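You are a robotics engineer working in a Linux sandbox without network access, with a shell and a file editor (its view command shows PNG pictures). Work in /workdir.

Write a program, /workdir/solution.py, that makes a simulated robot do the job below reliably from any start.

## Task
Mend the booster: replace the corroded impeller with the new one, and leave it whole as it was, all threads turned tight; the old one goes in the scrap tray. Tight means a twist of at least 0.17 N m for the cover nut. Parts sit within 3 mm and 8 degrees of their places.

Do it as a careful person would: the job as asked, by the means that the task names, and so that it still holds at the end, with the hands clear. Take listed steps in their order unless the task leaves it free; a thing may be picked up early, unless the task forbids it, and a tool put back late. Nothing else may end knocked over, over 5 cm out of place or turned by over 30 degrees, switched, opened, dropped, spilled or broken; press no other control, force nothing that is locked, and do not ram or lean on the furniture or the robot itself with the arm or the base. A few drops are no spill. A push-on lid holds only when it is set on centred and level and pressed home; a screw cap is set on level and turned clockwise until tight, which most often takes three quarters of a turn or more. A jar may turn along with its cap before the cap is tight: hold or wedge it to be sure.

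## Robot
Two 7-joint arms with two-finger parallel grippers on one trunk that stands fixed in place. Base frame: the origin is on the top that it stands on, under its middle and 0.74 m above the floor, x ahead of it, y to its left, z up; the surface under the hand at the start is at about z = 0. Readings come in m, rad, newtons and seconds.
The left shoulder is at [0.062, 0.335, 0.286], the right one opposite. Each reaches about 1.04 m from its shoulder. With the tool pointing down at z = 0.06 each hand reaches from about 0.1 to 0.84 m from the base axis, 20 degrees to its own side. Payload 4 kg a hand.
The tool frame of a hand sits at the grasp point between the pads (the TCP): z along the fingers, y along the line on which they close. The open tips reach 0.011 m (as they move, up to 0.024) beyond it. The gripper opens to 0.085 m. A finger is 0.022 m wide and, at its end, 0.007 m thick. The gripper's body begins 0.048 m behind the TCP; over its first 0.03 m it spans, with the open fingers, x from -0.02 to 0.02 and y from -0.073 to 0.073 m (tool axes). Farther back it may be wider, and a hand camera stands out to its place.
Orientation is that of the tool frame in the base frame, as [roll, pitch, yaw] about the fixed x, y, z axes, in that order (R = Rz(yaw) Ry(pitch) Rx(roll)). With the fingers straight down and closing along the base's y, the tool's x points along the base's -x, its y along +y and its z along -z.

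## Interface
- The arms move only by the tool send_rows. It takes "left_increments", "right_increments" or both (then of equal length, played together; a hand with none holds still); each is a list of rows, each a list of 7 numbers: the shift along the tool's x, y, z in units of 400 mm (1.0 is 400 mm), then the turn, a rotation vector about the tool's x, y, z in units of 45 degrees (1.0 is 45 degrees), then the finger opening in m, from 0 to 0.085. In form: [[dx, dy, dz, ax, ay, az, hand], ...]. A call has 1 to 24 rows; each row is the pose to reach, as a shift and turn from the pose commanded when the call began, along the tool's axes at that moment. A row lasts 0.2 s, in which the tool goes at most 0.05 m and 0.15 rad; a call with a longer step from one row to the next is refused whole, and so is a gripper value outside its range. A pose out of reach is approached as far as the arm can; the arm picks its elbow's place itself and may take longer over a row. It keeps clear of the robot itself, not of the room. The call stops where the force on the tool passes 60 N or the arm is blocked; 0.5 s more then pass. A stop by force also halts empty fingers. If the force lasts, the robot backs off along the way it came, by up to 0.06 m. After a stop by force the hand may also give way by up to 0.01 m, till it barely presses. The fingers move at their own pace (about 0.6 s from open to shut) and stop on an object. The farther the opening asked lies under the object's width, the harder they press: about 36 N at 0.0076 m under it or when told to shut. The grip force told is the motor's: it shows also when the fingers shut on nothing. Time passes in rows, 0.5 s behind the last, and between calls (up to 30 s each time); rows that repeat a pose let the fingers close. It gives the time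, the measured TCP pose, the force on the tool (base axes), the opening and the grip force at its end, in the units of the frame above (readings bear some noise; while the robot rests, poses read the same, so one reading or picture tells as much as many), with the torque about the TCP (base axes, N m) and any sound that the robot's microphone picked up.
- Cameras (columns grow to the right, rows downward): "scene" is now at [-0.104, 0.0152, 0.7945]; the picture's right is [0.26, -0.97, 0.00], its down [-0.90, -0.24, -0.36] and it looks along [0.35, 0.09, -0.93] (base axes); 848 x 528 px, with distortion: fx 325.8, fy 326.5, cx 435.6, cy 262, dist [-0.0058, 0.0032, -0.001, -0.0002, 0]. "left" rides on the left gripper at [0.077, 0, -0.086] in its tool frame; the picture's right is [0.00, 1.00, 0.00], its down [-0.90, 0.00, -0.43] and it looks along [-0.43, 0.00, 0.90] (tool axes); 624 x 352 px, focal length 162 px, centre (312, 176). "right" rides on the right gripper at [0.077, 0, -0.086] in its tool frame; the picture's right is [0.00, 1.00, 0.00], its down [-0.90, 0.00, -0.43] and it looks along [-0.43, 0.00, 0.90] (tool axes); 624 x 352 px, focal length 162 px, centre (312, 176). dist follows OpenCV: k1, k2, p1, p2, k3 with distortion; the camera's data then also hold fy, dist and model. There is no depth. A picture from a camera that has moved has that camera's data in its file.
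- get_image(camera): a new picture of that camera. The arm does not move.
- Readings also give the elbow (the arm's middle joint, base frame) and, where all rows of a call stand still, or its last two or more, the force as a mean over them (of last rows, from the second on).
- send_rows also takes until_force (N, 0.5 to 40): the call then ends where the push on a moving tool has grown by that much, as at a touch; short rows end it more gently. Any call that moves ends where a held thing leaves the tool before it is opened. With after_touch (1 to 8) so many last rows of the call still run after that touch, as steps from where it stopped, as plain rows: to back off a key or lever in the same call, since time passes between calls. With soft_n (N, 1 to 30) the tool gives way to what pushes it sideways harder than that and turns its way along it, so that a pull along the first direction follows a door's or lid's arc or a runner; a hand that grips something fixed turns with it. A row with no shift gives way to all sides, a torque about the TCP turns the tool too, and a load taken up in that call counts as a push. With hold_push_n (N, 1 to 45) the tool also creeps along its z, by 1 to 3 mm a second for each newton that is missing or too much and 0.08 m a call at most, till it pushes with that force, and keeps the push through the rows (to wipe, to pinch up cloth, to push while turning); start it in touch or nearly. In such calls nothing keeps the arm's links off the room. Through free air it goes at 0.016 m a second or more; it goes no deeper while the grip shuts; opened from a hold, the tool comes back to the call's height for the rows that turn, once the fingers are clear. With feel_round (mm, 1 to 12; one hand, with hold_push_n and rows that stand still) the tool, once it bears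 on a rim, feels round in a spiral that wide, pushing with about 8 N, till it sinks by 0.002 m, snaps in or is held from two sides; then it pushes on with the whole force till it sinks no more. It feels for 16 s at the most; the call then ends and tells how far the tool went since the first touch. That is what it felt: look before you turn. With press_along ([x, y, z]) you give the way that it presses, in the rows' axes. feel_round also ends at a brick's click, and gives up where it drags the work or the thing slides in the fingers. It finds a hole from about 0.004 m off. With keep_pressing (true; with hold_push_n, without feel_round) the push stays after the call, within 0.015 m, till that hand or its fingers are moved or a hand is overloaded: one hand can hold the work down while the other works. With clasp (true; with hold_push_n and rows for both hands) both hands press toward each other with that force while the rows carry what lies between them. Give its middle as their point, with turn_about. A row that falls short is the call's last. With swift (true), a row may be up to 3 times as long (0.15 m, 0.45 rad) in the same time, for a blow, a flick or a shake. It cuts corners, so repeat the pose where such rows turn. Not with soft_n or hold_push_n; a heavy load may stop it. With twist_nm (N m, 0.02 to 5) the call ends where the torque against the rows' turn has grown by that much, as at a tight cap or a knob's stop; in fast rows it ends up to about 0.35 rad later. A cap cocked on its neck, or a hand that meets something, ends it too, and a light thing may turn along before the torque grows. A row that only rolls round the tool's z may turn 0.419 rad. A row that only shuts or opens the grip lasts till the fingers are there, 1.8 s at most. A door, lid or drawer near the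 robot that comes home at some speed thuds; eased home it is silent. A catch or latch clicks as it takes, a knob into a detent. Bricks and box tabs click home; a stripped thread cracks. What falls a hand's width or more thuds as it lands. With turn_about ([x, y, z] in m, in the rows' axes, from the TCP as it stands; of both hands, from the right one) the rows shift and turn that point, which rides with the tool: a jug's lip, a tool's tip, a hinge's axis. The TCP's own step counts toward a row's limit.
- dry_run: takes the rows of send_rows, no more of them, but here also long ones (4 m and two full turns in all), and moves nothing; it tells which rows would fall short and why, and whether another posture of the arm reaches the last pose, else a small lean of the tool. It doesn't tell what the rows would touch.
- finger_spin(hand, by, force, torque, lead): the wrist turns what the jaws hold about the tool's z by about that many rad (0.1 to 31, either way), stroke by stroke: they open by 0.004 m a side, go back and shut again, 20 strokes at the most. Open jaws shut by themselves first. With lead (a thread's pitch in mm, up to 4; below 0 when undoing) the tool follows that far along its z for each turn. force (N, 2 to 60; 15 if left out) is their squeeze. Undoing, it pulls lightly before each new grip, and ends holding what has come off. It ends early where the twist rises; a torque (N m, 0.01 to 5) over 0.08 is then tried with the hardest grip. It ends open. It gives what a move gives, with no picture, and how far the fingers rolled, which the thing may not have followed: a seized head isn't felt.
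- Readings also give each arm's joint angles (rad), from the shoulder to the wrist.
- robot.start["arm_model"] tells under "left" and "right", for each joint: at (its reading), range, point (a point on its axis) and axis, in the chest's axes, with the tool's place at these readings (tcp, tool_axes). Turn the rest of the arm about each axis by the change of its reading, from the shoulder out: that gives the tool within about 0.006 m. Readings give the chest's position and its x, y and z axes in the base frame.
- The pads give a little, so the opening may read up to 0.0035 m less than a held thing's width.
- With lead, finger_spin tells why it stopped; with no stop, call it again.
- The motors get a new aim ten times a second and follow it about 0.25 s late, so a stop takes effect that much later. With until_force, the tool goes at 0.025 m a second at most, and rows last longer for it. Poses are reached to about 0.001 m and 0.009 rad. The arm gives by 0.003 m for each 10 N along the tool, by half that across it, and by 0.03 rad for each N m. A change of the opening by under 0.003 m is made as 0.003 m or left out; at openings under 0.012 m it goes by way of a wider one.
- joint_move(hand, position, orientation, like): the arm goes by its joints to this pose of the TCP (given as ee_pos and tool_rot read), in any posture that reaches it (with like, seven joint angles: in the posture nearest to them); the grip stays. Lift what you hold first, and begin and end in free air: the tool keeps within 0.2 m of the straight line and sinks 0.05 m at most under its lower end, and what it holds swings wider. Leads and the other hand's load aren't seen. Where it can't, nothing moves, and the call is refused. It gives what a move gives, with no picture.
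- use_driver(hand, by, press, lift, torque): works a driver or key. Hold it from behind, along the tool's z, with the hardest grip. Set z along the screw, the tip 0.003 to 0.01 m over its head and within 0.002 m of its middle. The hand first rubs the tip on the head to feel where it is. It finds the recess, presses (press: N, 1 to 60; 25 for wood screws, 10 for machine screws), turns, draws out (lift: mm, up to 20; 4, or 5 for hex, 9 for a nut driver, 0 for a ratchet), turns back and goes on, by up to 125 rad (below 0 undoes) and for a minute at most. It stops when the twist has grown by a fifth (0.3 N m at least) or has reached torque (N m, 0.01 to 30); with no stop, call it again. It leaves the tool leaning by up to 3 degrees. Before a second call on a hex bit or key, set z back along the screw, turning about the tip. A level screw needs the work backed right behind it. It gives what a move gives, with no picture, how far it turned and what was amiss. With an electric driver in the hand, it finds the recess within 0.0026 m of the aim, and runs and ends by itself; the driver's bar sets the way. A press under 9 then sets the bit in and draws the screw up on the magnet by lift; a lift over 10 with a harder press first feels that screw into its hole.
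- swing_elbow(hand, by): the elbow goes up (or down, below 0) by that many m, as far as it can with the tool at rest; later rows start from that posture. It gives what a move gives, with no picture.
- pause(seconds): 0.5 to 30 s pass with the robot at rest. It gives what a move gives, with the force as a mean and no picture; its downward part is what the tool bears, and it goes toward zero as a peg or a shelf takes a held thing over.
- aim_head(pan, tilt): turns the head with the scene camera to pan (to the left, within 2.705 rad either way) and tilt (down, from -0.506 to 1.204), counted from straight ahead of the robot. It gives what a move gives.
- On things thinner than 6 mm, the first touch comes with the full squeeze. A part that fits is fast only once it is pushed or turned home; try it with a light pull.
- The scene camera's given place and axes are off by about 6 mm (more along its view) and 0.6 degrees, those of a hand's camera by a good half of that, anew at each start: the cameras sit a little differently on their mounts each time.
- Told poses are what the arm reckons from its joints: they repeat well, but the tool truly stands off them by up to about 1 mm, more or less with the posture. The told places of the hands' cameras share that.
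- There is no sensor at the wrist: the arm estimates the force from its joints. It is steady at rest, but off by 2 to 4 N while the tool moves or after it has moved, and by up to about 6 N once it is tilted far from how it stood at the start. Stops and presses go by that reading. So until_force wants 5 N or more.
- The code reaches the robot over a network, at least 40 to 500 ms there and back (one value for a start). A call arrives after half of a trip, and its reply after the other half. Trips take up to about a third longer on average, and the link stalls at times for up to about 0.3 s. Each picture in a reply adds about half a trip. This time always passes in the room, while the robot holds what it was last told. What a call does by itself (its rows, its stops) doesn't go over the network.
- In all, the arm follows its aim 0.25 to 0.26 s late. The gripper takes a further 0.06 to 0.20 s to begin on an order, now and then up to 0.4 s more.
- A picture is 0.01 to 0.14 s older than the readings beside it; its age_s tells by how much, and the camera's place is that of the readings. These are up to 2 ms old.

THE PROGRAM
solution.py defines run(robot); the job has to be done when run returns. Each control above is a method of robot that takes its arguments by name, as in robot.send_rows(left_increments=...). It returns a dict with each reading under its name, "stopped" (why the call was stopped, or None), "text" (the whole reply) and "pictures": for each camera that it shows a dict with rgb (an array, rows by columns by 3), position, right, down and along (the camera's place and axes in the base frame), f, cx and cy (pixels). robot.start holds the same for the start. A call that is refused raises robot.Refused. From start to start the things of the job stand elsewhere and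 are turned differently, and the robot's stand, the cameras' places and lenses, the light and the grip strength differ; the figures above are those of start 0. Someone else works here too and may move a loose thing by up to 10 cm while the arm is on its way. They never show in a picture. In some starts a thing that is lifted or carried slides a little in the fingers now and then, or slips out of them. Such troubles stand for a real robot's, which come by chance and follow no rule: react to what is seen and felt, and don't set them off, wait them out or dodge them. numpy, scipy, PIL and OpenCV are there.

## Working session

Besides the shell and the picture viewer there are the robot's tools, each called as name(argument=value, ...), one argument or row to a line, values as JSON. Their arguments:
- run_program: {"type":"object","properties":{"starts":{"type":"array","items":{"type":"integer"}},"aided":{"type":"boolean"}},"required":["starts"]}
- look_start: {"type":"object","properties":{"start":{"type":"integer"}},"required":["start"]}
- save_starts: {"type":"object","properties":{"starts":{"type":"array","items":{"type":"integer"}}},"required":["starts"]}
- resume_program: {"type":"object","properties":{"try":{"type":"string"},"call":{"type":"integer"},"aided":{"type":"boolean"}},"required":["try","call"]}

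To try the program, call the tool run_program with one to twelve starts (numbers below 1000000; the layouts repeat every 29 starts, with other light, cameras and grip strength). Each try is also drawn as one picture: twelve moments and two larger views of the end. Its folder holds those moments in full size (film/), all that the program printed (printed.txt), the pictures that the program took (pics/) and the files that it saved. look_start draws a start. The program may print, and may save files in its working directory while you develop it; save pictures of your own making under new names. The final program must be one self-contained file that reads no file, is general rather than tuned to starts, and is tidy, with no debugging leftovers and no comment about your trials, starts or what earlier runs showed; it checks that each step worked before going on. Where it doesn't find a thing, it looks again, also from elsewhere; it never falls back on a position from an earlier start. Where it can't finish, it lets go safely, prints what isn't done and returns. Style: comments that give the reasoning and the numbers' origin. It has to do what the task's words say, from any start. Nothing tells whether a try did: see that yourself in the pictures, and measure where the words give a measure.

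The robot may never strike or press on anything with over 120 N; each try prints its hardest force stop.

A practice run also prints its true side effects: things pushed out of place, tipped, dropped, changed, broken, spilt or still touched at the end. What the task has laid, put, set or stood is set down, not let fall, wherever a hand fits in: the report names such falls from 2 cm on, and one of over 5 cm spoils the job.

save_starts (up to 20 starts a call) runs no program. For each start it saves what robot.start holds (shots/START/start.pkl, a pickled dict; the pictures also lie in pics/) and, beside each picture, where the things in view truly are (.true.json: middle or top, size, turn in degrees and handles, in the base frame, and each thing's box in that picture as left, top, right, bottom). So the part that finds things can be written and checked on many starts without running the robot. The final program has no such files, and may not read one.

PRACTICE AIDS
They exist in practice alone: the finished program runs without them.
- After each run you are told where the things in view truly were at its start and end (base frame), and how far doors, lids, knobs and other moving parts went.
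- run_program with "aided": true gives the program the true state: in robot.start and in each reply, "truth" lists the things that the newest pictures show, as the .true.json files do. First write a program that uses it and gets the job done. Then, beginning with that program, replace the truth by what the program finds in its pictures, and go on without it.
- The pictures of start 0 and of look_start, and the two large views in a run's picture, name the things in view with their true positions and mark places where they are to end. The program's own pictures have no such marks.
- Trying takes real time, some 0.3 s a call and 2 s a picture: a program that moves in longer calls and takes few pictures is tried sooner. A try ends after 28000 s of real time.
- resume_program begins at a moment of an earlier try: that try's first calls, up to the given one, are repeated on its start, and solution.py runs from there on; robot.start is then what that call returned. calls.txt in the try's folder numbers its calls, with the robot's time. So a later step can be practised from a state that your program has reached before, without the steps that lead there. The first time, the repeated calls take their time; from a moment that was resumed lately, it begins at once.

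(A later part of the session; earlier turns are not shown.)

run_program(
  starts=[224,225,226,227,228,229,230,231,232,233,234,235],
)

```text
start 224: the program ran to its end; ended at 1183 s after 558 calls; force stops 0; side effects: none; picture: runs/052_start224/film.png
truly, at the start (base frame, m): new impeller middle [0.214, 0.366, 0.012], turned 13.0 degrees; pump cover middle [0.24, 0.57, 0.166], turned -90.0 degrees; cover nut middle [0.277, 0.523, 0.167], turned -90.0 degrees; cover nut middle [0.277, 0.617, 0.167], turned -90.0 degrees; cover nut middle [0.196, 0.57, 0.167], turned -90.0 degrees; booster scrap top [0.26, 0.77, 0.004], turned -90.0 degrees; green slat middle [0.373, 0.115, 0.033], turned -90.0 degrees; white slat middle [0.331, 0.115, 0.033], turned -90.0 degrees; white slat middle [0.415, 0.115, 0.033], turned -90.0 degrees; white slat middle [0.289, 0.115, 0.033], turned -90.0 degrees; green slat middle [0.247, 0.115, 0.033], turned -90.0 degrees; slat board middle [0.31, 0.115, 0.009], turned -90.0 degrees; white slat middle [0.205, 0.115, 0.033], turned -90.0 degrees; thumb nut middle [0.396, 0.258, 0.008], turned -90.0 degrees; thumb nut middle [0.339, 0.258, 0.008], turned -90.0 degrees; thumb nut middle [0.282, 0.258, 0.008], turned -90.0 degrees
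truly, at the end (base frame, m): pump cover middle [0.24, 0.571, 0.166], turned -90.0 degrees; cover nut middle [0.277, 0.523, 0.167], turned 90.0 degrees; cover nut middle [0.277, 0.617, 0.167], turned 124.0 degrees; cover nut middle [0.196, 0.57, 0.167], turned 128.0 degrees; corroded impeller middle [0.261, 0.771, 0.016], turned -124.0 degrees; booster scrap top [0.26, 0.77, 0.004], turned -90.0 degrees
The booster is mended.

start 225: the program ran to its end; ended at 1425 s after 705 calls; force stops 0; side effects: none; picture: runs/052_start225/film.png
truly, at the start (base frame, m): new impeller middle [0.261, -0.187, 0.012], turned 101.0 degrees; pump cover middle [0.239, -0.03, 0.166], turned -90.0 degrees; cover nut middle [0.277, -0.077, 0.167], turned -90.0 degrees; cover nut middle [0.277, 0.017, 0.167], turned -90.0 degrees; cover nut middle [0.196, -0.03, 0.167], turned -90.0 degrees; booster scrap top [0.26, 0.17, 0.004], turned -90.0 degrees; leaflet middle [0.563, 0.1, 0.133], turned -93.0 degrees; scrap tray middle [0.26, 0.17, 0.014], turned -90.0 degrees
truly, at the end (base frame, m): new impeller middle [0.25, -0.03, 0.153], turned 90.0 degrees; pump cover middle [0.24, -0.03, 0.166], turned -90.0 degrees; cover nut middle [0.196, -0.03, 0.167], turned -51.0 degrees; cover nut middle [0.277, 0.017, 0.167], turned 157.0 degrees; cover nut middle [0.277, -0.077, 0.167], turned 52.0 degrees; corroded impeller middle [0.261, 0.172, 0.016], turned -112.0 degrees; booster scrap top [0.26, 0.17, 0.004], turned -90.0 degrees; green slat middle [0.373, -0.485, 0.033], turned -90.0 degrees; white slat middle [0.415, -0.485, 0.033], turned -90.0 degrees; white slat middle [0.331, -0.485, 0.033], turned -90.0 degrees; white slat middle [0.289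, -0.485, 0.033], turned -90.0 degrees; green slat middle [0.247, -0.485, 0.033], turned -90.0 degrees; thumb nut middle [0.396, -0.342, 0.008], turned -90.0 degrees; slat board middle [0.31, -0.485, 0.009], turned -90.0 degrees; thumb nut middle [0.339, -0.342, 0.008], turned -90.0 degrees; white slat middle [0.205, -0.485, 0.033], turned -90.0 degrees
The booster is mended.

start 226: the program ran to its end; ended at 851 s after 393 calls; force stops 0; side effects: none; picture: runs/052_start226/film.png
truly, at the start (base frame, m): new impeller middle [0.411, -0.147, 0.012], turned -164.0 degrees; pump cover middle [0.239, -0.03, 0.166], turned -90.0 degrees; cover nut middle [0.277, -0.077, 0.167], turned -90.0 degrees; cover nut middle [0.277, 0.017, 0.167], turned -90.0 degrees; cover nut middle [0.196, -0.03, 0.167], turned -90.0 degrees; booster scrap top [0.26, 0.17, 0.004], turned -90.0 degrees; leaflet middle [0.565, 0.169, 0.133], turned -73.0 degrees; scrap tray middle [0.26, 0.17, 0.014], turned -90.0 degrees
truly, at the end (base frame, m): new impeller middle [0.25, -0.03, 0.153], turned 180.0 degrees; pump cover middle [0.24, -0.029, 0.166], turned -90.0 degrees; cover nut middle [0.277, -0.077, 0.167], turned 71.0 degrees; cover nut middle [0.277, 0.017, 0.167], turned 72.0 degrees; cover nut middle [0.196, -0.03, 0.167], turned 35.0 degrees; corroded impeller middle [0.261, 0.17, 0.016], turned -112.0 degrees; booster scrap top [0.26, 0.17, 0.004], turned -90.0 degrees; green slat middle [0.373, -0.485, 0.033], turned -90.0 degrees; white slat middle [0.415, -0.485, 0.033], turned -90.0 degrees; white slat middle [0.331, -0.485, 0.033], turned -90.0 degrees; white slat middle [0.289, -0.485, 0.033], turned -90.0 degrees; green slat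 middle [0.247, -0.485, 0.033], turned -90.0 degrees; thumb nut middle [0.396, -0.342, 0.008], turned -90.0 degrees; slat board middle [0.31, -0.485, 0.009], turned -90.0 degrees; thumb nut middle [0.339, -0.342, 0.008], turned -90.0 degrees; white slat middle [0.205, -0.485, 0.033], turned -90.0 degrees
The booster is mended.

start 227: the program ran to its end; ended at 1742 s after 970 calls; force stops 0; side effects: none; picture: runs/052_start227/film.png
truly, at the start (base frame, m): new impeller middle [0.354, -0.148, 0.012], turned -95.0 degrees; pump cover middle [0.239, -0.03, 0.166], turned -90.0 degrees; cover nut middle [0.277, -0.077, 0.167], turned -90.0 degrees; cover nut middle [0.277, 0.017, 0.167], turned -90.0 degrees; cover nut middle [0.196, -0.03, 0.167], turned -90.0 degrees; booster scrap top [0.26, 0.17, 0.004], turned -90.0 degrees; leaflet middle [0.458, 0.242, 0.133], turned -94.0 degrees; scrap tray middle [0.26, 0.17, 0.014], turned -90.0 degrees; thumb nut middle [0.339, -0.342, 0.008], turned -90.0 degrees; thumb nut middle [0.396, -0.342, 0.008], turned -90.0 degrees
truly, at the end (base frame, m): new impeller middle [0.25, -0.03, 0.153], turned -90.0 degrees; pump cover middle [0.24, -0.03, 0.166], turned -90.0 degrees; cover nut middle [0.277, -0.077, 0.167], turned 120.0 degrees; cover nut middle [0.277, 0.017, 0.167], turned -92.0 degrees; cover nut middle [0.196, -0.03, 0.167], turned 9.0 degrees; corroded impeller middle [0.262, 0.169, 0.016], turned -111.0 degrees; booster scrap top [0.26, 0.17, 0.004], turned -90.0 degrees; green slat middle [0.373, -0.485, 0.033], turned -90.0 degrees; white slat middle [0.415, -0.485, 0.033], turned -90.0 degrees; leaflet middle [0.458, 0.242, 0.133], turned -94.0 degrees; white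 slat middle [0.331, -0.485, 0.033], turned -90.0 degrees; white slat middle [0.289, -0.485, 0.033], turned -90.0 degrees; green slat middle [0.247, -0.485, 0.033], turned -90.0 degrees; thumb nut middle [0.396, -0.342, 0.008], turned -90.0 degrees; slat board middle [0.31, -0.485, 0.009], turned -90.0 degrees; thumb nut middle [0.339, -0.342, 0.008], turned -90.0 degrees
The booster is mended.

start 228: the program ran to its end; ended at 993 s after 398 calls; force stops 0; side effects: none; picture: runs/052_start228/film.png
truly, at the start (base frame, m): new impeller middle [0.043, -0.1, 0.012], turned -175.0 degrees; pump cover middle [0.239, -0.03, 0.166], turned -90.0 degrees; cover nut middle [0.277, -0.077, 0.167], turned -90.0 degrees; cover nut middle [0.277, 0.017, 0.167], turned -90.0 degrees; cover nut middle [0.196, -0.03, 0.167], turned -90.0 degrees; booster scrap top [0.26, 0.17, 0.004], turned -90.0 degrees; leaflet middle [0.432, 0.253, 0.133], turned -89.0 degrees; scrap tray middle [0.26, 0.17, 0.014], turned -90.0 degrees; thumb nut middle [0.339, -0.342, 0.008], turned -90.0 degrees; thumb nut middle [0.282, -0.342, 0.008], turned -90.0 degrees
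truly, at the end (base frame, m): pump cover middle [0.24, -0.031, 0.166], turned -90.0 degrees; cover nut middle [0.277, -0.077, 0.167], turned 64.0 degrees; cover nut middle [0.277, 0.017, 0.167], turned 107.0 degrees; cover nut middle [0.196, -0.03, 0.167], turned 119.0 degrees; corroded impeller middle [0.262, 0.171, 0.016], turned -112.0 degrees; booster scrap top [0.26, 0.17, 0.004], turned -90.0 degrees; leaflet middle [0.432, 0.253, 0.133], turned -89.0 degrees; green slat middle [0.373, -0.485, 0.033], turned -90.0 degrees; white slat middle [0.415, -0.485, 0.033], turned -90.0 degrees; white slat middle [0.331, -0.485, 0.033], turned -90.0 degrees; white slat middle [0.289, -0.485, 0.033], turned -90.0 degrees; green slat middle [0.247, -0.485, 0.033], turned -90.0 degrees; thumb nut middle [0.396, -0.342, 0.008], turned -90.0 degrees; slat board middle [0.31, -0.485, 0.009], turned -90.0 degrees; thumb nut middle [0.339, -0.342, 0.008], turned -90.0 degrees; white slat middle [0.205, -0.485, 0.033], turned -90.0 degrees
The booster is mended.

start 229: the program ran to its end; ended at 1133 s after 431 calls; force stops 0; side effects: none; picture: runs/052_start229/film.png
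truly, at the start (base frame, m): new impeller middle [0.256, -0.169, 0.012], turned -18.0 degrees; pump cover middle [0.239, -0.03, 0.166], turned -90.0 degrees; cover nut middle [0.277, -0.077, 0.167], turned -90.0 degrees; cover nut middle [0.277, 0.017, 0.167], turned -90.0 degrees; cover nut middle [0.196, -0.03, 0.167], turned -90.0 degrees; booster scrap top [0.26, 0.17, 0.004], turned -90.0 degrees; leaflet middle [0.487, 0.207, 0.133], turned -86.0 degrees; thumb nut middle [0.396, -0.342, 0.008], turned -90.0 degrees; thumb nut middle [0.339, -0.342, 0.008], turned -90.0 degrees; scrap tray middle [0.26, 0.17, 0.014], turned -90.0 degrees; thumb nut middle [0.282, -0.342, 0.008], turned -90.0 degrees; thumb nut middle [0.225, -0.342, 0.008], turned -90.0 degrees
truly, at the end (base frame, m): new impeller middle [0.25, -0.03, 0.153], turned 89.0 degrees; pump cover middle [0.24, -0.03, 0.166], turned -90.0 degrees; cover nut middle [0.277, -0.077, 0.167], turned 135.0 degrees; cover nut middle [0.277, 0.017, 0.167], turned 178.0 degrees; cover nut middle [0.196, -0.03, 0.167], turned 95.0 degrees; corroded impeller middle [0.261, 0.169, 0.016], turned -112.0 degrees; booster scrap top [0.26, 0.17, 0.004], turned -90.0 degrees; green slat middle [0.373, -0.485, 0.033], turned -90.0 degrees; white slat middle [0.415, -0.485, 0.033], turned -90.0 degrees; white slat middle [0.331, -0.485, 0.033], turned -90.0 degrees; white slat middle [0.289, -0.485, 0.033], turned -90.0 degrees; green slat middle [0.247, -0.485, 0.033], turned -90.0 degrees; leaflet middle [0.487, 0.207, 0.133], turned -86.0 degrees; thumb nut middle [0.396, -0.342, 0.008], turned -90.0 degrees; slat board middle [0.31, -0.485, 0.009], turned -90.0 degrees; thumb nut middle [0.339, -0.342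, 0.008], turned -90.0 degrees
The booster is mended.

start 230: the program ran to its end; ended at 927 s after 427 calls; force stops 0; side effects: none; picture: runs/052_start230/film.png
truly, at the start (base frame, m): new impeller middle [0.107, -0.209, 0.012], turned -164.0 degrees; pump cover middle [0.239, -0.03, 0.166], turned -90.0 degrees; cover nut middle [0.277, -0.077, 0.167], turned -90.0 degrees; cover nut middle [0.277, 0.017, 0.167], turned -90.0 degrees; cover nut middle [0.196, -0.03, 0.167], turned -90.0 degrees; booster scrap top [0.26, 0.17, 0.004], turned -90.0 degrees; leaflet middle [0.483, 0.135, 0.133], turned -86.0 degrees; scrap tray middle [0.26, 0.17, 0.014], turned -90.0 degrees
truly, at the end (base frame, m): new impeller middle [0.25, -0.03, 0.153], turned -92.0 degrees; pump cover middle [0.239, -0.03, 0.166], turned -90.0 degrees; cover nut middle [0.277, -0.077, 0.167], turned 137.0 degrees; cover nut middle [0.277, 0.017, 0.167], turned 128.0 degrees; cover nut middle [0.196, -0.03, 0.167], turned 49.0 degrees; corroded impeller middle [0.26, 0.171, 0.016], turned -112.0 degrees; booster scrap top [0.26, 0.17, 0.004], turned -90.0 degrees; green slat middle [0.373, -0.485, 0.033], turned -90.0 degrees; white slat middle [0.415, -0.485, 0.033], turned -90.0 degrees; white slat middle [0.331, -0.485, 0.033], turned -90.0 degrees; white slat middle [0.289, -0.485, 0.033], turned -90.0 degrees; green slat middle [0.247, -0.485, 0.033], turned -90.0 degrees; thumb nut middle [0.396, -0.342, 0.008], turned -90.0 degrees; slat board middle [0.31, -0.485, 0.009], turned -90.0 degrees; thumb nut middle [0.339, -0.342, 0.008], turned -90.0 degrees; white slat middle [0.205, -0.485, 0.033], turned -90.0 degrees
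The booster is mended.

start 231: the program ran to its end; ended at 1534 s after 705 calls; force stops 0; side effects: booster worn was dropped, not set down; picture: runs/052_start231/film.png
truly, at the start (base frame, m): new impeller middle [0.246, -0.26, 0.012], turned -48.0 degrees; pump cover middle [0.239, -0.13, 0.166], turned -90.0 degrees; cover nut middle [0.277, -0.177, 0.167], turned -90.0 degrees; cover nut middle [0.277, -0.083, 0.167], turned -90.0 degrees; cover nut middle [0.196, -0.13, 0.167], turned -90.0 degrees; booster scrap top [0.26, 0.07, 0.004], turned -90.0 degrees; leaflet middle [0.511, 0.109, 0.133], turned -110.0 degrees; thumb nut middle [0.339, -0.442, 0.008], turned -90.0 degrees; thumb nut middle [0.396, -0.442, 0.008], turned -90.0 degrees; thumb nut middle [0.282, -0.442, 0.008], turned -90.0 degrees; white slat middle [0.331, -0.585, 0.033], turned -90.0 degrees; green slat middle [0.373, -0.585, 0.033], turned -90.0 degrees; white slat middle [0.289, -0.585, 0.033], turned -90.0 degrees; white slat middle [0.415, -0.585, 0.033], turned -90.0 degrees; thumb nut middle [0.225, -0.442, 0.008], turned -90.0 degrees; green slat middle [0.247, -0.585, 0.033], turned -90.0 degrees
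truly, at the end (base frame, m): new impeller middle [0.25, -0.13, 0.153], turned 0.0 degrees; pump cover middle [0.256, -0.139, 0.166], turned 30.0 degrees; cover nut middle [0.277, -0.177, 0.167], turned 85.0 degrees; cover nut middle [0.277, -0.083, 0.167], turned 127.0 degrees; cover nut middle [0.196, -0.13, 0.167], turned 131.0 degrees; corroded impeller middle [0.278, 0.066, 0.016], turned -3.0 degrees; booster scrap top [0.26, 0.068, 0.004], turned -90.0 degrees; thumb nut middle [0.396, -0.442, 0.008], turned -90.0 degrees; thumb nut middle [0.339, -0.442, 0.008], turned -90.0 degrees; green slat middle [0.373, -0.585, 0.033], turned -90.0 degrees; white slat middle [0.415, -0.585, 0.033], turned -90.0 degrees; white slat middle [0.331, -0.585, 0.033], turned -90.0 degrees; thumb nut middle [0.282, -0.442, 0.008], turned -90.0 degrees; white slat middle [0.289, -0.585, 0.033], turned -90.0 degrees; green slat middle [0.247, -0.585, 0.033], turned -90.0 degrees; thumb nut middle [0.225, -0.442, 0.008], turned -90.0 degrees
The booster is mended.

start 232: the program ran to its end; ended at 1172 s after 500 calls; force stops 0; side effects: none; picture: runs/052_start232/film.png
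truly, at the start (base frame, m): new impeller middle [0.057, -0.104, 0.012], turned 173.0 degrees; pump cover middle [0.189, -0.08, 0.166], turned -90.0 degrees; cover nut middle [0.227, -0.127, 0.167], turned -90.0 degrees; cover nut middle [0.227, -0.033, 0.167], turned -90.0 degrees; cover nut middle [0.146, -0.08, 0.167], turned -90.0 degrees; booster scrap top [0.21, 0.12, 0.004], turned -90.0 degrees; leaflet middle [0.511, 0.07, 0.133], turned -99.0 degrees; white slat middle [0.365, -0.535, 0.033], turned -90.0 degrees; thumb nut middle [0.346, -0.392, 0.008], turned -90.0 degrees; green slat middle [0.323, -0.535, 0.033], turned -90.0 degrees; thumb nut middle [0.289, -0.392, 0.008], turned -90.0 degrees; white slat middle [0.281, -0.535, 0.033], turned -90.0 degrees; white slat middle [0.239, -0.535, 0.033], turned -90.0 degrees; thumb nut middle [0.232, -0.392, 0.008], turned -90.0 degrees; slat board middle [0.26, -0.535, 0.009], turned -90.0 degrees; green slat middle [0.197, -0.535, 0.033], turned -90.0 degrees
truly, at the end (base frame, m): new impeller middle [0.2, -0.08, 0.153], turned 90.0 degrees; pump cover middle [0.19, -0.08, 0.166], turned -90.0 degrees; cover nut middle [0.227, -0.127, 0.167], turned 61.0 degrees; cover nut middle [0.227, -0.033, 0.167], turned 109.0 degrees; cover nut middle [0.146, -0.08, 0.167], turned 125.0 degrees; corroded impeller middle [0.212, 0.122, 0.016], turned -108.0 degrees; booster scrap top [0.21, 0.12, 0.004], turned -90.0 degrees; white slat middle [0.365, -0.535, 0.033], turned -90.0 degrees; green slat middle [0.323, -0.535, 0.033], turned -90.0 degrees; thumb nut middle [0.346, -0.392, 0.008], turned -90.0 degrees; white slat middle [0.281, -0.535, 0.033], turned -90.0 degrees; thumb nut middle [0.289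, -0.392, 0.008], turned -90.0 degrees; white slat middle [0.239, -0.535, 0.033], turned -90.0 degrees; thumb nut middle [0.232, -0.392, 0.008], turned -90.0 degrees; slat board middle [0.26, -0.535, 0.009], turned -90.0 degrees
The booster is mended.

start 233: the program ran to its end; ended at 1140 s after 526 calls; force stops 0; side effects: none; picture: runs/052_start233/film.png
truly, at the start (base frame, m): new impeller middle [0.167, -0.202, 0.012], turned -44.0 degrees; pump cover middle [0.239, -0.08, 0.166], turned -90.0 degrees; cover nut middle [0.277, -0.127, 0.167], turned -90.0 degrees; cover nut middle [0.277, -0.033, 0.167], turned -90.0 degrees; cover nut middle [0.196, -0.08, 0.167], turned -90.0 degrees; booster scrap top [0.26, 0.12, 0.004], turned -90.0 degrees; leaflet middle [0.524, 0.064, 0.133], turned -83.0 degrees
truly, at the end (base frame, m): new impeller middle [0.25, -0.08, 0.153], turned 91.0 degrees; pump cover middle [0.239, -0.08, 0.166], turned -90.0 degrees; cover nut middle [0.277, -0.127, 0.167], turned 129.0 degrees; cover nut middle [0.277, -0.033, 0.167], turned 108.0 degrees; cover nut middle [0.196, -0.08, 0.167], turned 49.0 degrees; corroded impeller middle [0.262, 0.123, 0.016], turned -114.0 degrees; booster scrap top [0.26, 0.12, 0.004], turned -90.0 degrees; white slat middle [0.415, -0.535, 0.033], turned -90.0 degrees; green slat middle [0.373, -0.535, 0.033], turned -90.0 degrees; white slat middle [0.331, -0.535, 0.033], turned -90.0 degrees; thumb nut middle [0.396, -0.392, 0.008], turned -90.0 degrees; white slat middle [0.289, -0.535, 0.033], turned -90.0 degrees; thumb nut middle [0.339, -0.392, 0.008], turned -90.0 degrees; green slat middle [0.247, -0.535, 0.033], turned -90.0 degrees; thumb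 nut middle [0.282, -0.392, 0.008], turned -90.0 degrees; slat board middle [0.31, -0.535, 0.009], turned -90.0 degrees
The booster is mended.

start 234: the program ran to its end; ended at 954 s after 422 calls; force stops 0; side effects: none; picture: runs/052_start234/film.png
truly, at the start (base frame, m): new impeller middle [0.309, -0.196, 0.012], turned -3.0 degrees; pump cover middle [0.239, -0.03, 0.166], turned -90.0 degrees; cover nut middle [0.277, -0.077, 0.167], turned -90.0 degrees; cover nut middle [0.277, 0.017, 0.167], turned -90.0 degrees; cover nut middle [0.196, -0.03, 0.167], turned -90.0 degrees; booster scrap top [0.26, 0.17, 0.004], turned -90.0 degrees; thumb nut middle [0.396, -0.342, 0.008], turned -90.0 degrees; leaflet middle [0.485, 0.202, 0.133], turned -96.0 degrees; thumb nut middle [0.339, -0.342, 0.008], turned -90.0 degrees; thumb nut middle [0.282, -0.342, 0.008], turned -90.0 degrees; thumb nut middle [0.225, -0.342, 0.008], turned -90.0 degrees; white slat middle [0.415, -0.485, 0.033], turned -90.0 degrees
truly, at the end (base frame, m): new impeller middle [0.25, -0.03, 0.153], turned 0.0 degrees; pump cover middle [0.24, -0.03, 0.166], turned -90.0 degrees; cover nut middle [0.277, -0.077, 0.167], turned 117.0 degrees; cover nut middle [0.277, 0.017, 0.167], turned 132.0 degrees; cover nut middle [0.196, -0.03, 0.167], turned 100.0 degrees; corroded impeller middle [0.26, 0.169, 0.016], turned -112.0 degrees; booster scrap top [0.26, 0.17, 0.004], turned -90.0 degrees; green slat middle [0.373, -0.485, 0.033], turned -90.0 degrees; white slat middle [0.415, -0.485, 0.033], turned -90.0 degrees; white slat middle [0.331, -0.485, 0.033], turned -90.0 degrees; white slat middle [0.289, -0.485, 0.033], turned -90.0 degrees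; green slat middle [0.247, -0.485, 0.033], turned -90.0 degrees; leaflet middle [0.485, 0.202, 0.133], turned -96.0 degrees; thumb nut middle [0.396, -0.342, 0.008], turned -90.0 degrees; slat board middle [0.31, -0.485, 0.009], turned -90.0 degrees; thumb nut middle [0.339, -0.342, 0.008], turned -90.0 degrees
The booster is mended.

start 235: the program ran to its end; ended at 1000 s after 482 calls; force stops 0; side effects: none; picture: runs/052_start235/film.png
truly, at the start (base frame, m): new impeller middle [0.269, -0.274, 0.012], turned -157.0 degrees; pump cover middle [0.239, -0.03, 0.166], turned -90.0 degrees; cover nut middle [0.277, -0.077, 0.167], turned -90.0 degrees; cover nut middle [0.277, 0.017, 0.167], turned -90.0 degrees; cover nut middle [0.196, -0.03, 0.167], turned -90.0 degrees; booster scrap top [0.26, 0.17, 0.004], turned -90.0 degrees; leaflet middle [0.489, 0.126, 0.133], turned -101.0 degrees; thumb nut middle [0.396, -0.342, 0.008], turned -90.0 degrees; thumb nut middle [0.339, -0.342, 0.008], turned -90.0 degrees; thumb nut middle [0.282, -0.342, 0.008], turned -90.0 degrees; thumb nut middle [0.225, -0.342, 0.008], turned -90.0 degrees; green slat middle [0.373, -0.485, 0.033], turned -90.0 degrees; white slat middle [0.415, -0.485, 0.033], turned -90.0 degrees; white slat middle [0.331, -0.485, 0.033], turned -90.0 degrees; white slat middle [0.289, -0.485, 0.033], turned -90.0 degrees; green slat middle [0.247, -0.485, 0.033], turned -90.0 degrees
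truly, at the end (base frame, m): new impeller middle [0.25, -0.03, 0.153], turned -88.0 degrees; pump cover middle [0.239, -0.03, 0.166], turned -90.0 degrees; cover nut middle [0.277, -0.077, 0.167], turned 166.0 degrees; cover nut middle [0.277, 0.017, 0.167], turned 52.0 degrees; cover nut middle [0.196, -0.03, 0.167], turned 114.0 degrees; corroded impeller middle [0.262, 0.172, 0.016], turned -112.0 degrees; booster scrap top [0.26, 0.17, 0.004], turned -90.0 degrees; green slat middle [0.373, -0.485, 0.033], turned -90.0 degrees; white slat middle [0.415, -0.485, 0.033], turned -90.0 degrees; white slat middle [0.331, -0.485, 0.033], turned -90.0 degrees; white slat middle [0.289, -0.485, 0.033], turned -90.0 degrees; green slat middle [0.247, -0.485, 0.033], turned -90.0 degrees; thumb nut middle [0.396, -0.342, 0.008], turned -90.0 degrees; slat board middle [0.31, -0.485, 0.009], turned -90.0 degrees; thumb nut middle [0.339, -0.342, 0.008], turned -90.0 degrees; white slat middle [0.205, -0.485, 0.033], turned -90.0 degrees
The booster is mended.
```

```bash
cd /workdir && cat runs/052_start231/printed.txt; ls runs/052_start231 runs/052_start231/film; ls runs/052_start231/pics | wc -l; cat dev/mo2.py
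```

```text
The booster is mended.
runs/052_start231:
calls.txt
film
film.png
pics
printed.txt
solution.py

runs/052_start231/film:
00_0s.png
01_38s.png
02_94s.png
03_135s.png
04_237s.png
05_334s.png
06_542s.png
07_755s.png
08_940s.png
09_1098s.png
10_1359s.png
11_1534s.png
172
import sys,glob,os
from PIL import Image,ImageDraw
# all pictures after the survey but for the looks from high up, small
import json
rows=[]
for d in sys.argv[1:]:
    fs=sorted(glob.glob('runs/'+d+'/pics/*.png'),key=lambda f:int(os.path.basename(f).split('_')[0]))[12:]
    keep=[];prev=False
    for f in fs:
        j=json.load(open(f[:-3]+'json'));high=j['position'][2]>0.41 and abs(j['along'][2]+0.9)<0.02
        slant=abs(j['along'][2]+0.9)>0.05
        if not (prev and (high or slant)) : keep.append((f,high))
        prev=high or (prev and slant)
    print(d,len(fs),len(keep),'searches',sum(h for f,h in keep));rows+= [(d[-3:],f,h) for f,h in keep]
W,H,cols=150,110,10
im=Image.new('RGB',(W*cols,H*((len(rows)+cols-1)//cols)))
for k,(d,f,h) in enumerate(rows):
    i=Image.open(f).crop((162,50,462,270)).resize((W,H),Image.LANCZOS);ImageDraw.Draw(i).text((2,2),d+' '+os.path.basename(f)[:-4]+' S'*h,fill=(255,255,0));im.paste(i,(k%cols*W,k//cols*H))
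im.save('v/a.png')
```

View /workdir/runs/052_start231/film.png

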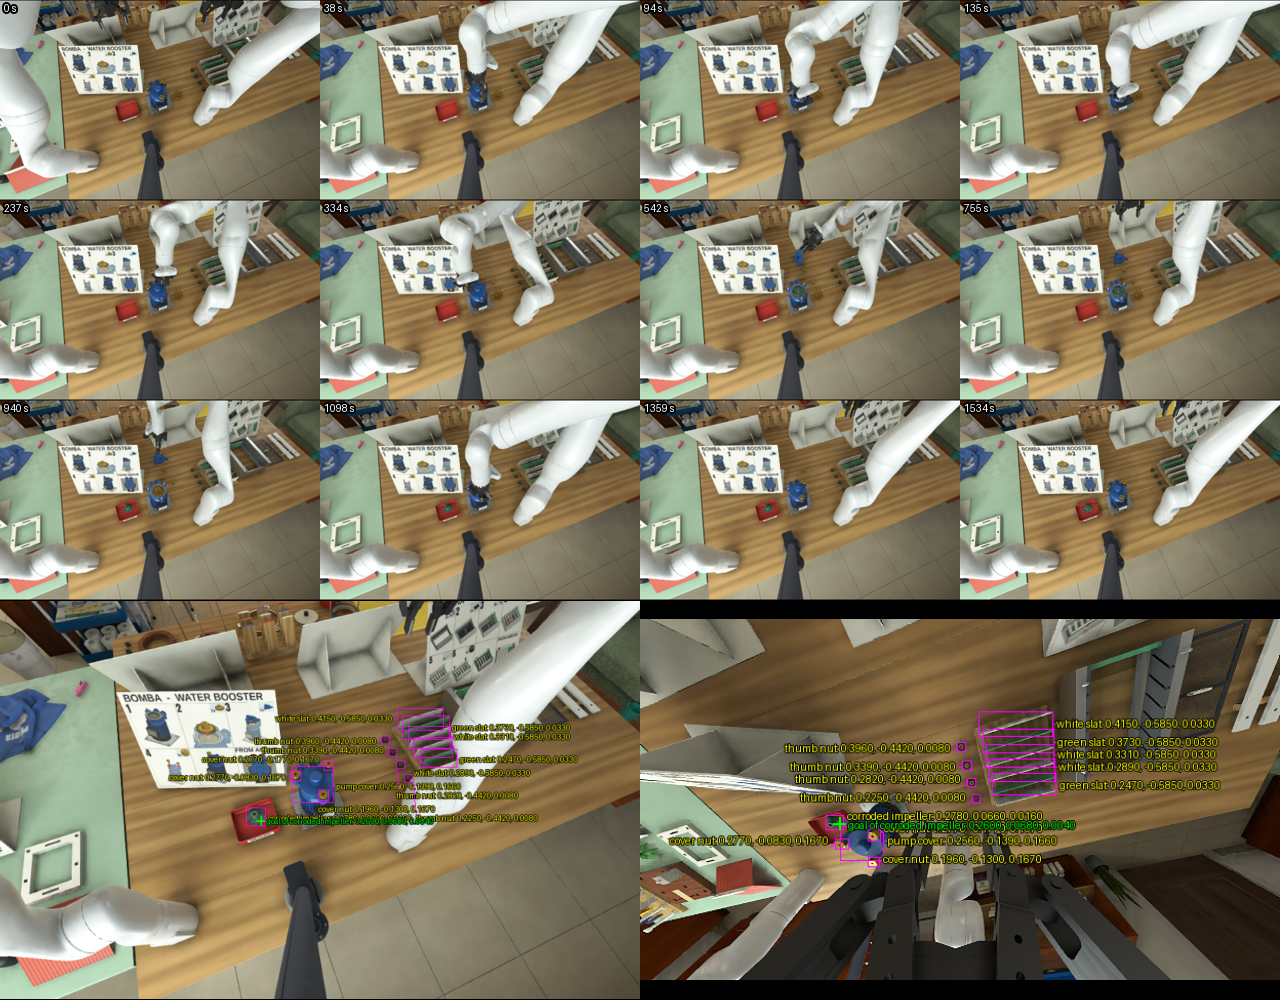

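```bash
cd /workdir && cat src/d_job.py | head -480
```

```text
# ---------------------------------------------------------------- the job

def slant(part, pose):
    """The lean at which a part that is taken at this pose will be upright."""
    x, _, z = part.axis @ pose.axes
    return np.arctan2(x, -z)


def grasp_pose(part, heading, lean=0.0, by_disc=False):
    """Where the tool takes a part, by its handle or else across its disc."""
    def overhang(angle):
        # The fingertips end 5.3 mm past the pads' spot and are 22 mm wide; 2.5 mm is spare.
        return 0.0053 * np.cos(angle) + 0.011 * abs(np.sin(angle)) + 0.0025

    kind, pose = part.kind, Pose(part.centre, heading, lean)
    spot = part.on_axis(kind.ledge / 2 if by_disc else
                        max(kind.hold, kind.ledge + overhang(slant(part, pose))))
    spot[2] = max(spot[2], part.base + overhang(lean))
    return replace(pose, point=spot - PAD_SPOT * pose.axes[:, 2])


class Job:
    """The steps of the job. Each starts with an empty hand and may be tried again."""

    def __init__(self, robot):
        self.robot = robot
        self.arms = [Arm(robot, side) for side in ('left', 'right')]
        self.worker = self.arm = self.bench = None
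        self.nuts = [Part(f'{which} nut', NUT) for which in ('first', 'second', 'third')]
        self.cover = Part('cover', COVER)
        self.old = Part('corroded impeller', OLD_IMPELLER)
        self.new = Part('new impeller', NEW_IMPELLER)
        self.tray = Part('scrap tray', TRAY)
        self.parts = [*self.nuts, self.cover, self.old, self.new, self.tray]
        self.seats = {}     # for each part of the pump, a copy as it sits in its place
        self.strays = set()
        self.bad_spots = []

    # -------- finding the pump and getting to know the bench

    def views_of_room(self):
        """The first pictures, then more from the head and the hands for as long as asked."""
        for picture in self.robot.start['pictures'].values():
            yield View(picture)
        for pan in (0.0, 0.9, -0.9):
            self.robot.aim_head(pan=pan, tilt=1.1)
            yield View(self.robot.get_image(camera='scene')['pictures']['scene'])
        for arm in self.arms:
            for bearing in (1.0, 0.2, -0.6):
                point = at_height(arm.shoulder + 0.42 * toward(arm.sign * bearing), 0.42)
                arm.follow(arm.line(arm.pose, Pose(point, arm.neutral(point))))
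                yield arm.look()
            arm.park()

    def find_pump(self):
        """Find the pump, give it to the nearer arm, and see it again from straight above."""
        for arm in self.arms:
            arm.park()
        for view in self.views_of_room():
            score, axis, _ = spot_pump(view, 0.3 * toward(0), 0.9)
            if score < 0.6:
                continue
            self.worker = self.arm = arm = min(self.arms, key=lambda a: apart(a.shoulder, axis))
            arm.follow(arm.line(arm.pose, Pose(at_height(axis, OVERVIEW), arm.neutral(axis))))
            view = arm.look()
            score, axis, yaw = spot_pump(view, axis, 0.08)
            if score > 0.6:
                return view, axis, yaw
        raise Trouble('the pump is nowhere in sight')

    def survey(self):
        """Measure the pump, calibrate the hand camera, map the bench, find the loose things."""
        overview, axis, yaw = self.find_pump()
        arm, views = self.arm, []
        for winding in np.linspace(TWIST, -TWIST, 4):
            # At this height the fingertips pass 15 mm over the cover's knob.
            arm.follow(arm.line(arm.pose, Pose(at_height(axis, 0.22), arm.neutral(axis) + winding)))
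            views.append(arm.look())
        arm.follow(arm.line(arm.pose, arm.pose.at_height(OVERVIEW)))
        self.axis, yaw, arm.mount, misfit = calibrate(views, axis, yaw)
        if misfit > 0.5:
            raise Trouble('the nuts could not be measured')
        overview.set_mount(arm.mount)

        def blue_toward(bearing):
            ends = [at_height(self.axis, 0.14) + 0.072 * toward(bearing + s) for s in (-0.35, 0.35)]
            return sum(view.sample(view.colours['blue'], np.array(ends)).sum() for view in views)

        # The pipes point away from one of the studs.
        self.pipes = max(yaw + TURN / 2 + np.arange(3) * TURN / 3, key=blue_toward)
        self.bench = Bench(self.axis, self.pipes, [a.shoulder for a in self.arms], self.parts)
        # The cover's first ear is the one opposite the camera at the most natural heading.
        yaw = arm.unwound(yaw + TURN / 2, self.axis, TURN / 3) + TURN / 2
        for nut, stud in zip(self.nuts, circle(STUD_CIRCLE, 3, yaw)):
            self.note_seat(nut, self.axis + stud, NUT_SEAT, 0.0)
        self.note_seat(self.cover, self.axis, COVER_SEAT, yaw)
        self.note_seat(self.old, self.axis, IMPELLER_SEAT, self.pipes)
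        self.seats[self.new] = replace(self.old, kind=NEW_IMPELLER)

        views.append(overview)
        for pose in self.lookouts(self.axis, 0.17):
            arm.follow(arm.line(arm.pose, pose))
            views.append(arm.look())
        self.bench.carve(views)
        for part in (self.tray, self.new):
            cells = self.search_cells(part, FLOORS[:1])
            part.centre = best_spot(cells, [self.patches(view, part, cells) for view in views])
            if part.centre is None and not self.search(part):
                raise Trouble(f'the {part.name} is nowhere in sight')
            self.bench.carve([], [part])

    def note_seat(self, part, point, base, yaw):
        part.centre, part.yaw = at_height(point, base + part.kind.height / 2), yaw
        self.seats[part] = replace(part)

    def seated(self, part):
        return part in self.seats and np.array_equal(part.centre, self.seats[part].centre)

    def lookouts(self, centre, radius):
        """High poses round a point that the arm reaches well clear of the head's post."""
        points = (max(centre[0], 0.11), centre[1], OVERVIEW) + circle(radius, 6 if radius else 1)
        poses = [Pose(point, self.arm.neutral(point)) for point in points]
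        poses = [pose for pose in poses if self.arm.reaches(pose, 0.01) and pose.point[0] > 0.1
                 and apart(pose.point, self.arm.shoulder) > 0.12]
        return sorted(poses, key=lambda pose: pose.heading)

    def look_at(self, point, distance, winding=0.0, ahead=0.0, lean=0.0):
        """A picture with the point about this far beyond the TCP, or None if out of reach."""
        poses, costs = [], []
        for more, tip, turn in product((0, 0.07, 0.15), (0, 0.25, -0.25, 0.5), (0, 0.5, -0.5)):
            pose = Pose(point, self.arm.neutral(point) + winding + turn, lean + tip)
            poses.append(pose.moved(-pose.axes @ (ahead, 0, distance + more)))
            costs.append(0.15 * more + 0.05 * abs(tip) + 0.01 * abs(turn))
        pose = self.choose(poses, costs, self.arm.opening, ample=0.05)
        if pose is None:
            return None
        self.travel(pose)
        return self.arm.look()

    # -------- finding loose parts

    def alike(self, part):
        others = self.bench.known([part])
        return [other for other in others if other.kind.colour == part.kind.colour]

    def behind_pump(self, view, points):
        low = points[..., 2] < COVER_SEAT - 0.04
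        return low & view.in_line(points, self.axis, 0.068, (0.03, 0.08, 0.13, 0.176))

    def could_rest(self, points):
        """The bench ends just behind the robot, and only the pump holds things up high."""
        low = points[..., 2] < 0.1
        return (points[..., 0] > -0.12) & (low | (apart(points, self.axis) < 0.12))

    def search_cells(self, part, floors):
        return np.array([grid(at_height(self.axis, floor + part.kind.height / 2), SURVEYED, 0.004)
                         for floor in floors])

    def patches(self, view, part, cells):
        """Where in these level grids a view may show the part, other known things left out."""
        visible = view.sample(view.open, cells)
        visible[self.behind_pump(view, cells) | ~self.could_rest(cells)] = 0
        for other in self.alike(part):
            ends = other.centre[2] + np.array([-0.5, 0.5]) * other.kind.height
            visible[view.in_line(cells, other.centre, other.kind.radius + 0.002, ends)] = 0
        return np.array([patch_scores(view, part.kind, *level) for level in zip(cells, visible)])

    def fell_back(self, part):
        """Whether the cover or an impeller that was lost over its seat has dropped into it."""
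        likely = part.kind is not NUT and apart(part.centre, self.axis) < 0.01
        if not likely or self.arm is not self.worker or self.arm.bad_grasps:
            return False
        self.hover_over_seat(part)
        view, seat = self.arm.look(), self.seats[part]
        if part is self.cover:
            # The studs fill its holes there, so it is known by hiding the impeller.
            plate = seat.on_axis(COVER.ledge) + circle(0.025)
            back = view.sample(view.colours['blue'], plate).mean() > 0.9
        else:
            back = measure(view, seat, 0.003) is not None
        if back:
            part.centre, part.yaw, part.tip = seat.centre, seat.yaw, seat.tip
        return back

    def search(self, part):
        """Look for a part from above, round where it was last, then ever farther out.

        Returns whether it was found. A part matches by 0.6 to 1.3 in plain view, and by
        as little as 0.1 where other things half hide it, which counts if there is no better.
        """
        last = self.axis if part.centre is None else part.centre
        cells = self.search_cells(part, FLOORS[:1] if part is self.tray else FLOORS)
        scores, misses, best, found = [], [], 0.08, None
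        self.arm.set_fingers(WIDE)
        for pose in (self.lookouts(last, 0) + self.lookouts(last, 0.1)
                     + self.lookouts(self.axis, 0.2) + self.lookouts(self.axis, 0.4)):
            if best > 0.55 or not self.arm.can_follow(self.route(pose, WIDE)):
                continue
            self.travel(pose)
            view = self.arm.look()
            self.bench.carve([view])
            scores.append(self.patches(view, part, cells))
            spot = best_spot(cells, scores, misses) if len(scores) > 2 else None
            if spot is not None:
                guess = Part(part.name, part.kind, spot)
                guess, match = (guess, 1.0) if part is self.tray else self.study(part, guess)
                if match > best and self.could_rest(guess.centre):
                    best, found = match, guess
                misses.append(spot)
        if found:
            part.centre, part.tip = found.centre, found.tip
            part.yaw += fold(found.yaw - part.yaw, part.kind.period)
        return bool(found)

    def study(self, part, guess):
        """See a spot aslant from all round, to tell just how the part lies, if it is there."""
        views = [self.look_at(guess.centre, 0.1, winding, ahead=-0.02, lean=-0.25)
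                 for winding in np.linspace(2.1, -2.1, 4)]
        views = [view for view in views if view and not self.behind_pump(view, guess.centre)]
        hidden = [(other.rims(), []) for other in self.alike(part)]
        if part is self.cover:
            # The open pump is as blue as the cover, but for its chamber.
            solids = [cylinder(at_height(centre, 0) + circle(radius), 0, top)
                      for centre, radius, top in self.bench.pump]
            hidden.append((solids, [at_height(self.axis, COVER_SEAT) + circle(0.036)]))
        return fit_lie(views, guess, hidden) if len(views) > 1 else (guess, 0.0)

    def spot_again(self, part, view):
        """Update a part's place from one close view. Somebody may have moved it by 0.1 m."""
        cells = grid(part.centre, 0.13 + 1.2 * part.kind.radius, 0.002)[None]
        scores = self.patches(view, part, cells)
        best = peak(scores - apart(cells, part.centre))
        if scores[best] < 0.45:
            return False
        # The score is flat on top, so take the middle of its plateau.
        plateau = (scores > 0.9 * scores[best]) & (apart(cells, cells[best]) < part.kind.body)
        part.centre = cells[plateau].mean(axis=0)
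        return True

    # -------- carrying

    def route(self, goal, opening):
        """Up, across with the tool upright, and down, no higher than it takes to keep 2 cm off."""
        arm, start = self.arm, self.arm.pose
        lowest = max(start.point[2], goal.point[2])
        for z in np.arange(lowest, max(lowest, OVERVIEW) + 0.05, 0.02):
            # Upright ends give the same corner twice; the arm cuts corners unless it dwells.
            corners = arm.way_up(start, z) + arm.way_up(goal, z)[::-1]
            across = arm.through(*corners)
            if (self.bench.clearance(across, opening, arm.hold).min() > 0.02
                    and all(arm.reaches(pose) for pose in across[1:])):
                break
        return arm.through(start, *corners, goal)

    def travel(self, goal, opening=None):
        if opening is not None:
            self.arm.opening = opening
        self.arm.follow(self.route(goal, self.arm.opening))

    def choose(self, poses, costs, opening, but=(), ample=0.025):
        """The cheapest of these poses, counting tight room as a cost, that the arm can take.

        The map errs on the safe side and the fingers come down by touch, so at a high
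        cost they alone may try where it shows no room.
        """
        arm = self.arm
        # The robot keeps the TCP 0.07 m off the axes of its arms' feet; a dry run lets it nearer.
        usable = [k for k, pose in enumerate(poses)
                  if abs(arm.winding(pose)) <= TWIST and arm.reaches(pose)
                  and all(apart(pose.point, each.shoulder) > 0.07 for each in self.arms)]
        gaps = self.bench.clearance([poses[k] for k in usable], opening, but=but) if usable else []
        ranked = sorted((costs[k] - min(gap.min(), ample) + 0.05 * (gap.min() < 0.002), k)
                        for k, gap in zip(usable, gaps) if gap[FINGERS:].min() > 0.002)
        for _, k in ranked[:25]:
            above = poses[k].lifted(HOVER)
            if arm.can_follow(self.route(above, opening) + arm.line(above, poses[k])):
                return poses[k]
        return None

    def plan_grasp(self, part, leans=LEANS):
        """The pose at which to take a part and the width to expect, or None for no way.

        The hand leans where it has to, as near the arm's own foot, or to share the turn
        that a tipped part needs between taking it and setting it down.
        """
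        arm, kind, poses, costs = self.arm, part.kind, [], []
        by_disc = kind.ledge and 2 * kind.body < WIDE - PLAY and part.axis[2] < 0.6
        width = 2 * kind.body if by_disc else kind.width
        if kind is COVER and part not in self.strays:
            # With one ear opposite the camera all three holes show past the fingers.
            headings = part.yaw + TURN / 2 + np.arange(3) * TURN / 3
        else:
            headings = np.arctan2(part.axis[1], part.axis[0]) + np.arange(24) * TURN / 24
        for lean, sign, heading in product(leans, (1, -1), headings):
            pose = grasp_pose(part, arm.unwound(heading, part.centre), sign * lean, by_disc)
            askew, left = abs(part.axis @ pose.axes[:, 1]), slant(part, pose)
            if kind is not NUT and not by_disc and (askew > 0.35 or abs(left) > 0.7):
                continue
            cost = 0.012 * (lean > 0) + 0.025 * (lean ** 2 + left ** 2 * (part is not self.old))
            cost += 0.1 * askew + 0.015 * (kind is COVER and heading != headings[0])
            if self.in_tray(part):      # fingers that close along its wall do not drag it
                cost += abs((part.centre - self.tray.centre) @ pose.axes[:, 1])
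            poses.append(pose)
            costs.append(cost)
        return self.best_grasp(part, poses, costs, width)

    def plan_ear_grasp(self):
        """The same for a cover whose knob is underneath, which is taken by an ear's sides.

        The ear has to be off the bench by the 15 mm that leaning fingertips overhang, and
        within 0.5 rad of level across. The fingers miss the plate unless they point outward.
        """
        cover, poses, costs = self.cover, [], []
        for ear in (cover.mouths(True) + cover.mouths(False)) / 2:
            inward = (cover.on_axis(COVER.ledge / 2) - ear) / STUD_CIRCLE
            across = np.cross(cover.axis, inward)
            for lean, sign, side in product(LEANS, (1, -1), (1, -1)):
                heading = np.arctan2(across[1], across[0]) + side * TURN / 4
                pose = Pose(ear, self.arm.unwound(heading, ear), sign * lean)
                along = inward @ pose.axes[:, 2]
                if along > -0.1 and abs(across[2]) < 0.5 and ear[2] > cover.base + 0.015:
                    poses.append(pose.moved(-(PAD_SPOT + 0.001) * pose.axes[:, 2]))
                    costs.append(0.1 * abs(across[2]) - 0.03 * min(along, 0.5))
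        return self.best_grasp(cover, poses, costs, EAR)

    def best_grasp(self, part, poses, costs, width):
        """Choose with regard to the arm's comfort, and shun grasps that have just failed."""
        arm = self.arm
        for k, pose in enumerate(poses):
            costs[k] += 0.002 * abs(arm.winding(pose)) + 0.01 * (not arm.reaches(pose, 0.012))
            costs[k] += 0.05 * sum(np.linalg.norm(bad.point - pose.point) < 0.02
                                   and abs(bad.axes[:, 1] @ pose.axes[:, 1]) > 0.9
                                   for bad in arm.bad_grasps)
        but = [part, self.tray] if self.in_tray(part) else [part]
        grasp = self.choose(poses, costs, width + PLAY + 0.006, but)
        return grasp and (grasp, width)

    def in_tray(self, part):
        return apart(part.centre, self.tray.centre) < TRAY.body

    def scrapped(self, part):
        """Whether this is the corroded impeller and down in the tray, if only in a corner."""
        inside = apart(part.centre, self.tray.centre) < 0.045 and part.base < 0.012
        return part is self.old and inside

    def pick(self, part, leans=LEANS):
        """Take an upright part from the bench, looking at it again from just above."""
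        for _ in range(4):
            plan, planned = self.plan_grasp(part, leans), replace(part)
            if not plan:
                raise Astray(part, 'lies where the hand cannot get at it')
            grasp, width = plan
            self.travel(grasp.lifted(HOVER), width + PLAY + 0.01)
            view = self.arm.look()
            # Seen aslant, the middle of its patch of colour may be 1 cm off its axis.
            reach = 0.005 + 0.015 * abs(grasp.lean)
            seen = self.spot_again(part, view) and measure(view, part, reach)
            if seen:
                part.centre, part.yaw = seen.centre, seen.yaw
            turned = part.yaw - planned.yaw if part.kind is COVER else 0.0
            if apart(part.centre, planned.centre) > 0.012 or abs(turned) > 0.15:
                continue
            if not seen:
                break
            return self.grip(part, grasp_pose(part, grasp.heading + turned, grasp.lean), width)
        raise Astray(part, 'does not stand where it was seen')

    def retrieve(self, part):
        """Find a stray part and move it till it stands upright where the working arm can take it.

        One new grip turns it by up to 1.9 rad, so one that lies upside down may need two. The
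        other arm fetches what the working arm cannot see, reach, or grip in three tries.
        """
        for _ in range(6):
            for arm in sorted(self.arms, key=lambda a: (len(a.bad_grasps) // 3, a != self.worker)):
                self.use(arm)
                found = self.fell_back(part) or self.search(part)
                if found and (part is self.tray or self.scrapped(part)):
                    return self.strays.remove(part)
                plan = found and self.plan_grasp(part)
                by_ear = found and not plan and part is self.cover
                if by_ear:
                    plan = self.plan_ear_grasp()
                if plan:
                    break
            else:
                raise Lost(f'the {part.name} is lost or out of reach')
            if arm is self.worker and self.stands_well(part):
                self.bad_spots.append(part.centre)
                part.centre, part.tip = at_height(part.centre, part.kind.height / 2), np.zeros(3)
                return self.strays.remove(part)
            stud = self.stud_under(part)
            if stud is not None:
                # A nut that drops onto a stud takes the thread again, and must not be pulled.
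                part.centre, part.tip = at_height(stud, part.centre[2]), np.zeros(3)
                self.unscrew(part)
                continue
            grasp, width = plan
            arm.bad_grasps.add(grasp)
            self.travel(grasp.lifted(HOVER), width + PLAY + 0.006)
            self.grip(part, grasp, width)
            if by_ear:
                self.let_dangle(part)
            if part is self.old and arm is self.worker and self.tray not in self.strays:
                self.lay_in_tray()
                return self.strays.remove(part)
            self.put_aside()
        raise Trouble(f'the {part.name} will not stand upright')

    def let_dangle(self, cover):
        """Reckon with the cover as hanging in line with the fingers.

        It droops till the pads' friction holds it, some 0.75 rad off plumb. Leaning the hand
        to set it down then swings it past plumb, so that it lies down with the knob on top.
        """
        arm = self.arm
        inward = cover.centre - arm.pose.point - PAD_SPOT * arm.axes[:, 2]
        side = np.sign(np.cross(inward, cover.axis) @ arm.axes[:, 1])
        arm.hold = Hold(cover, UP * (PAD_SPOT + STUD_CIRCLE), (1 + side) * TURN / 4,
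                        side * TURN / 4, EAR, dangles=True)

    def stands_well(self, part):
        """Upright on the bench, and not at a spot that has been given its chance already."""
        return (part.axis[2] > 0.98 and part.base < 0.003 and not self.in_tray(part)
                and all(apart(part.centre, spot) > 0.01 for spot in self.bad_spots))

    def stud_under(self, part):
        """The place of the stud on which this part stands about upright, if any."""
        studs = [self.seats[nut].centre for nut in self.nuts] if part.axis[2] > 0.9 else []
        return next((stud for stud in studs if apart(stud, part.centre) < 0.004), None)

    def use(self, arm):
        if arm is not self.arm:
            self.arm.park()
            self.arm = arm

    def grip(self, part, grasp, width):
        """Come down on a part, shut the fingers, and note how it sits in them."""
        arm = self.arm
        arm.bad_grasps.add(grasp)
        arm.settle(grasp.at_height(arm.pose.point[2]))
        if arm.touch_down(grasp.point[2], force=10):
            if arm.pose.point[2] > grasp.point[2] + 0.004:
                raise Astray(part, 'is not clear for the fingers')
            arm.shift_up(0.003)
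        arm.set_fingers(SHUT)
        # A disc that is taken askew may swing round till the pads lie on its faces.
        if not min(width, part.kind.width) - 0.007 < arm.width < width + 0.007:
            raise Astray(part, 'is not between the fingers')
        for each in self.arms:
            each.bad_grasps.clear()
        # The pads have centred it on the closing line.
        across = arm.axes[:, 1]
        centre = part.centre - across * (across @ (part.centre - arm.pose.point))
        self.take(part, replace(part, centre=centre), slant(part, grasp), width)

    def take(self, part, seen, lean=0.0, width=None):
        pose = self.arm.pose
        self.arm.hold = Hold(part, self.arm.axes.T @ (seen.centre - pose.point),
                             seen.yaw - pose.heading, lean, width or part.kind.width)

    def see_in_hand(self, shift, turn):
        """The part in the hand as a picture shows it, unless it is further off than this."""
        view = self.arm.look()
        expected = self.arm.hold.carried(self.arm.pose)
        seen = measure(view, expected, 0.004)
        if (not seen or apart(seen.centre, expected.centre) > shift
                or expected.kind is not NUT and abs(seen.yaw - expected.yaw) > turn):
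            raise Trouble(f'the {expected.name} slid in the fingers')
        return seen

    def check_hold(self):
        """One picture cannot tell a slide down from one aside, so either calls for a new grip."""
        self.see_in_hand(0.0013, 0.05)

    def release(self):
        """Let go of a part that rests on something, and rise clear of it."""
        arm, hold = self.arm, self.arm.hold
        now, arm.hold = hold.carried(arm.pose), None
        hold.part.centre, hold.part.yaw, hold.part.tip = now.centre, now.yaw, np.zeros(3)
```

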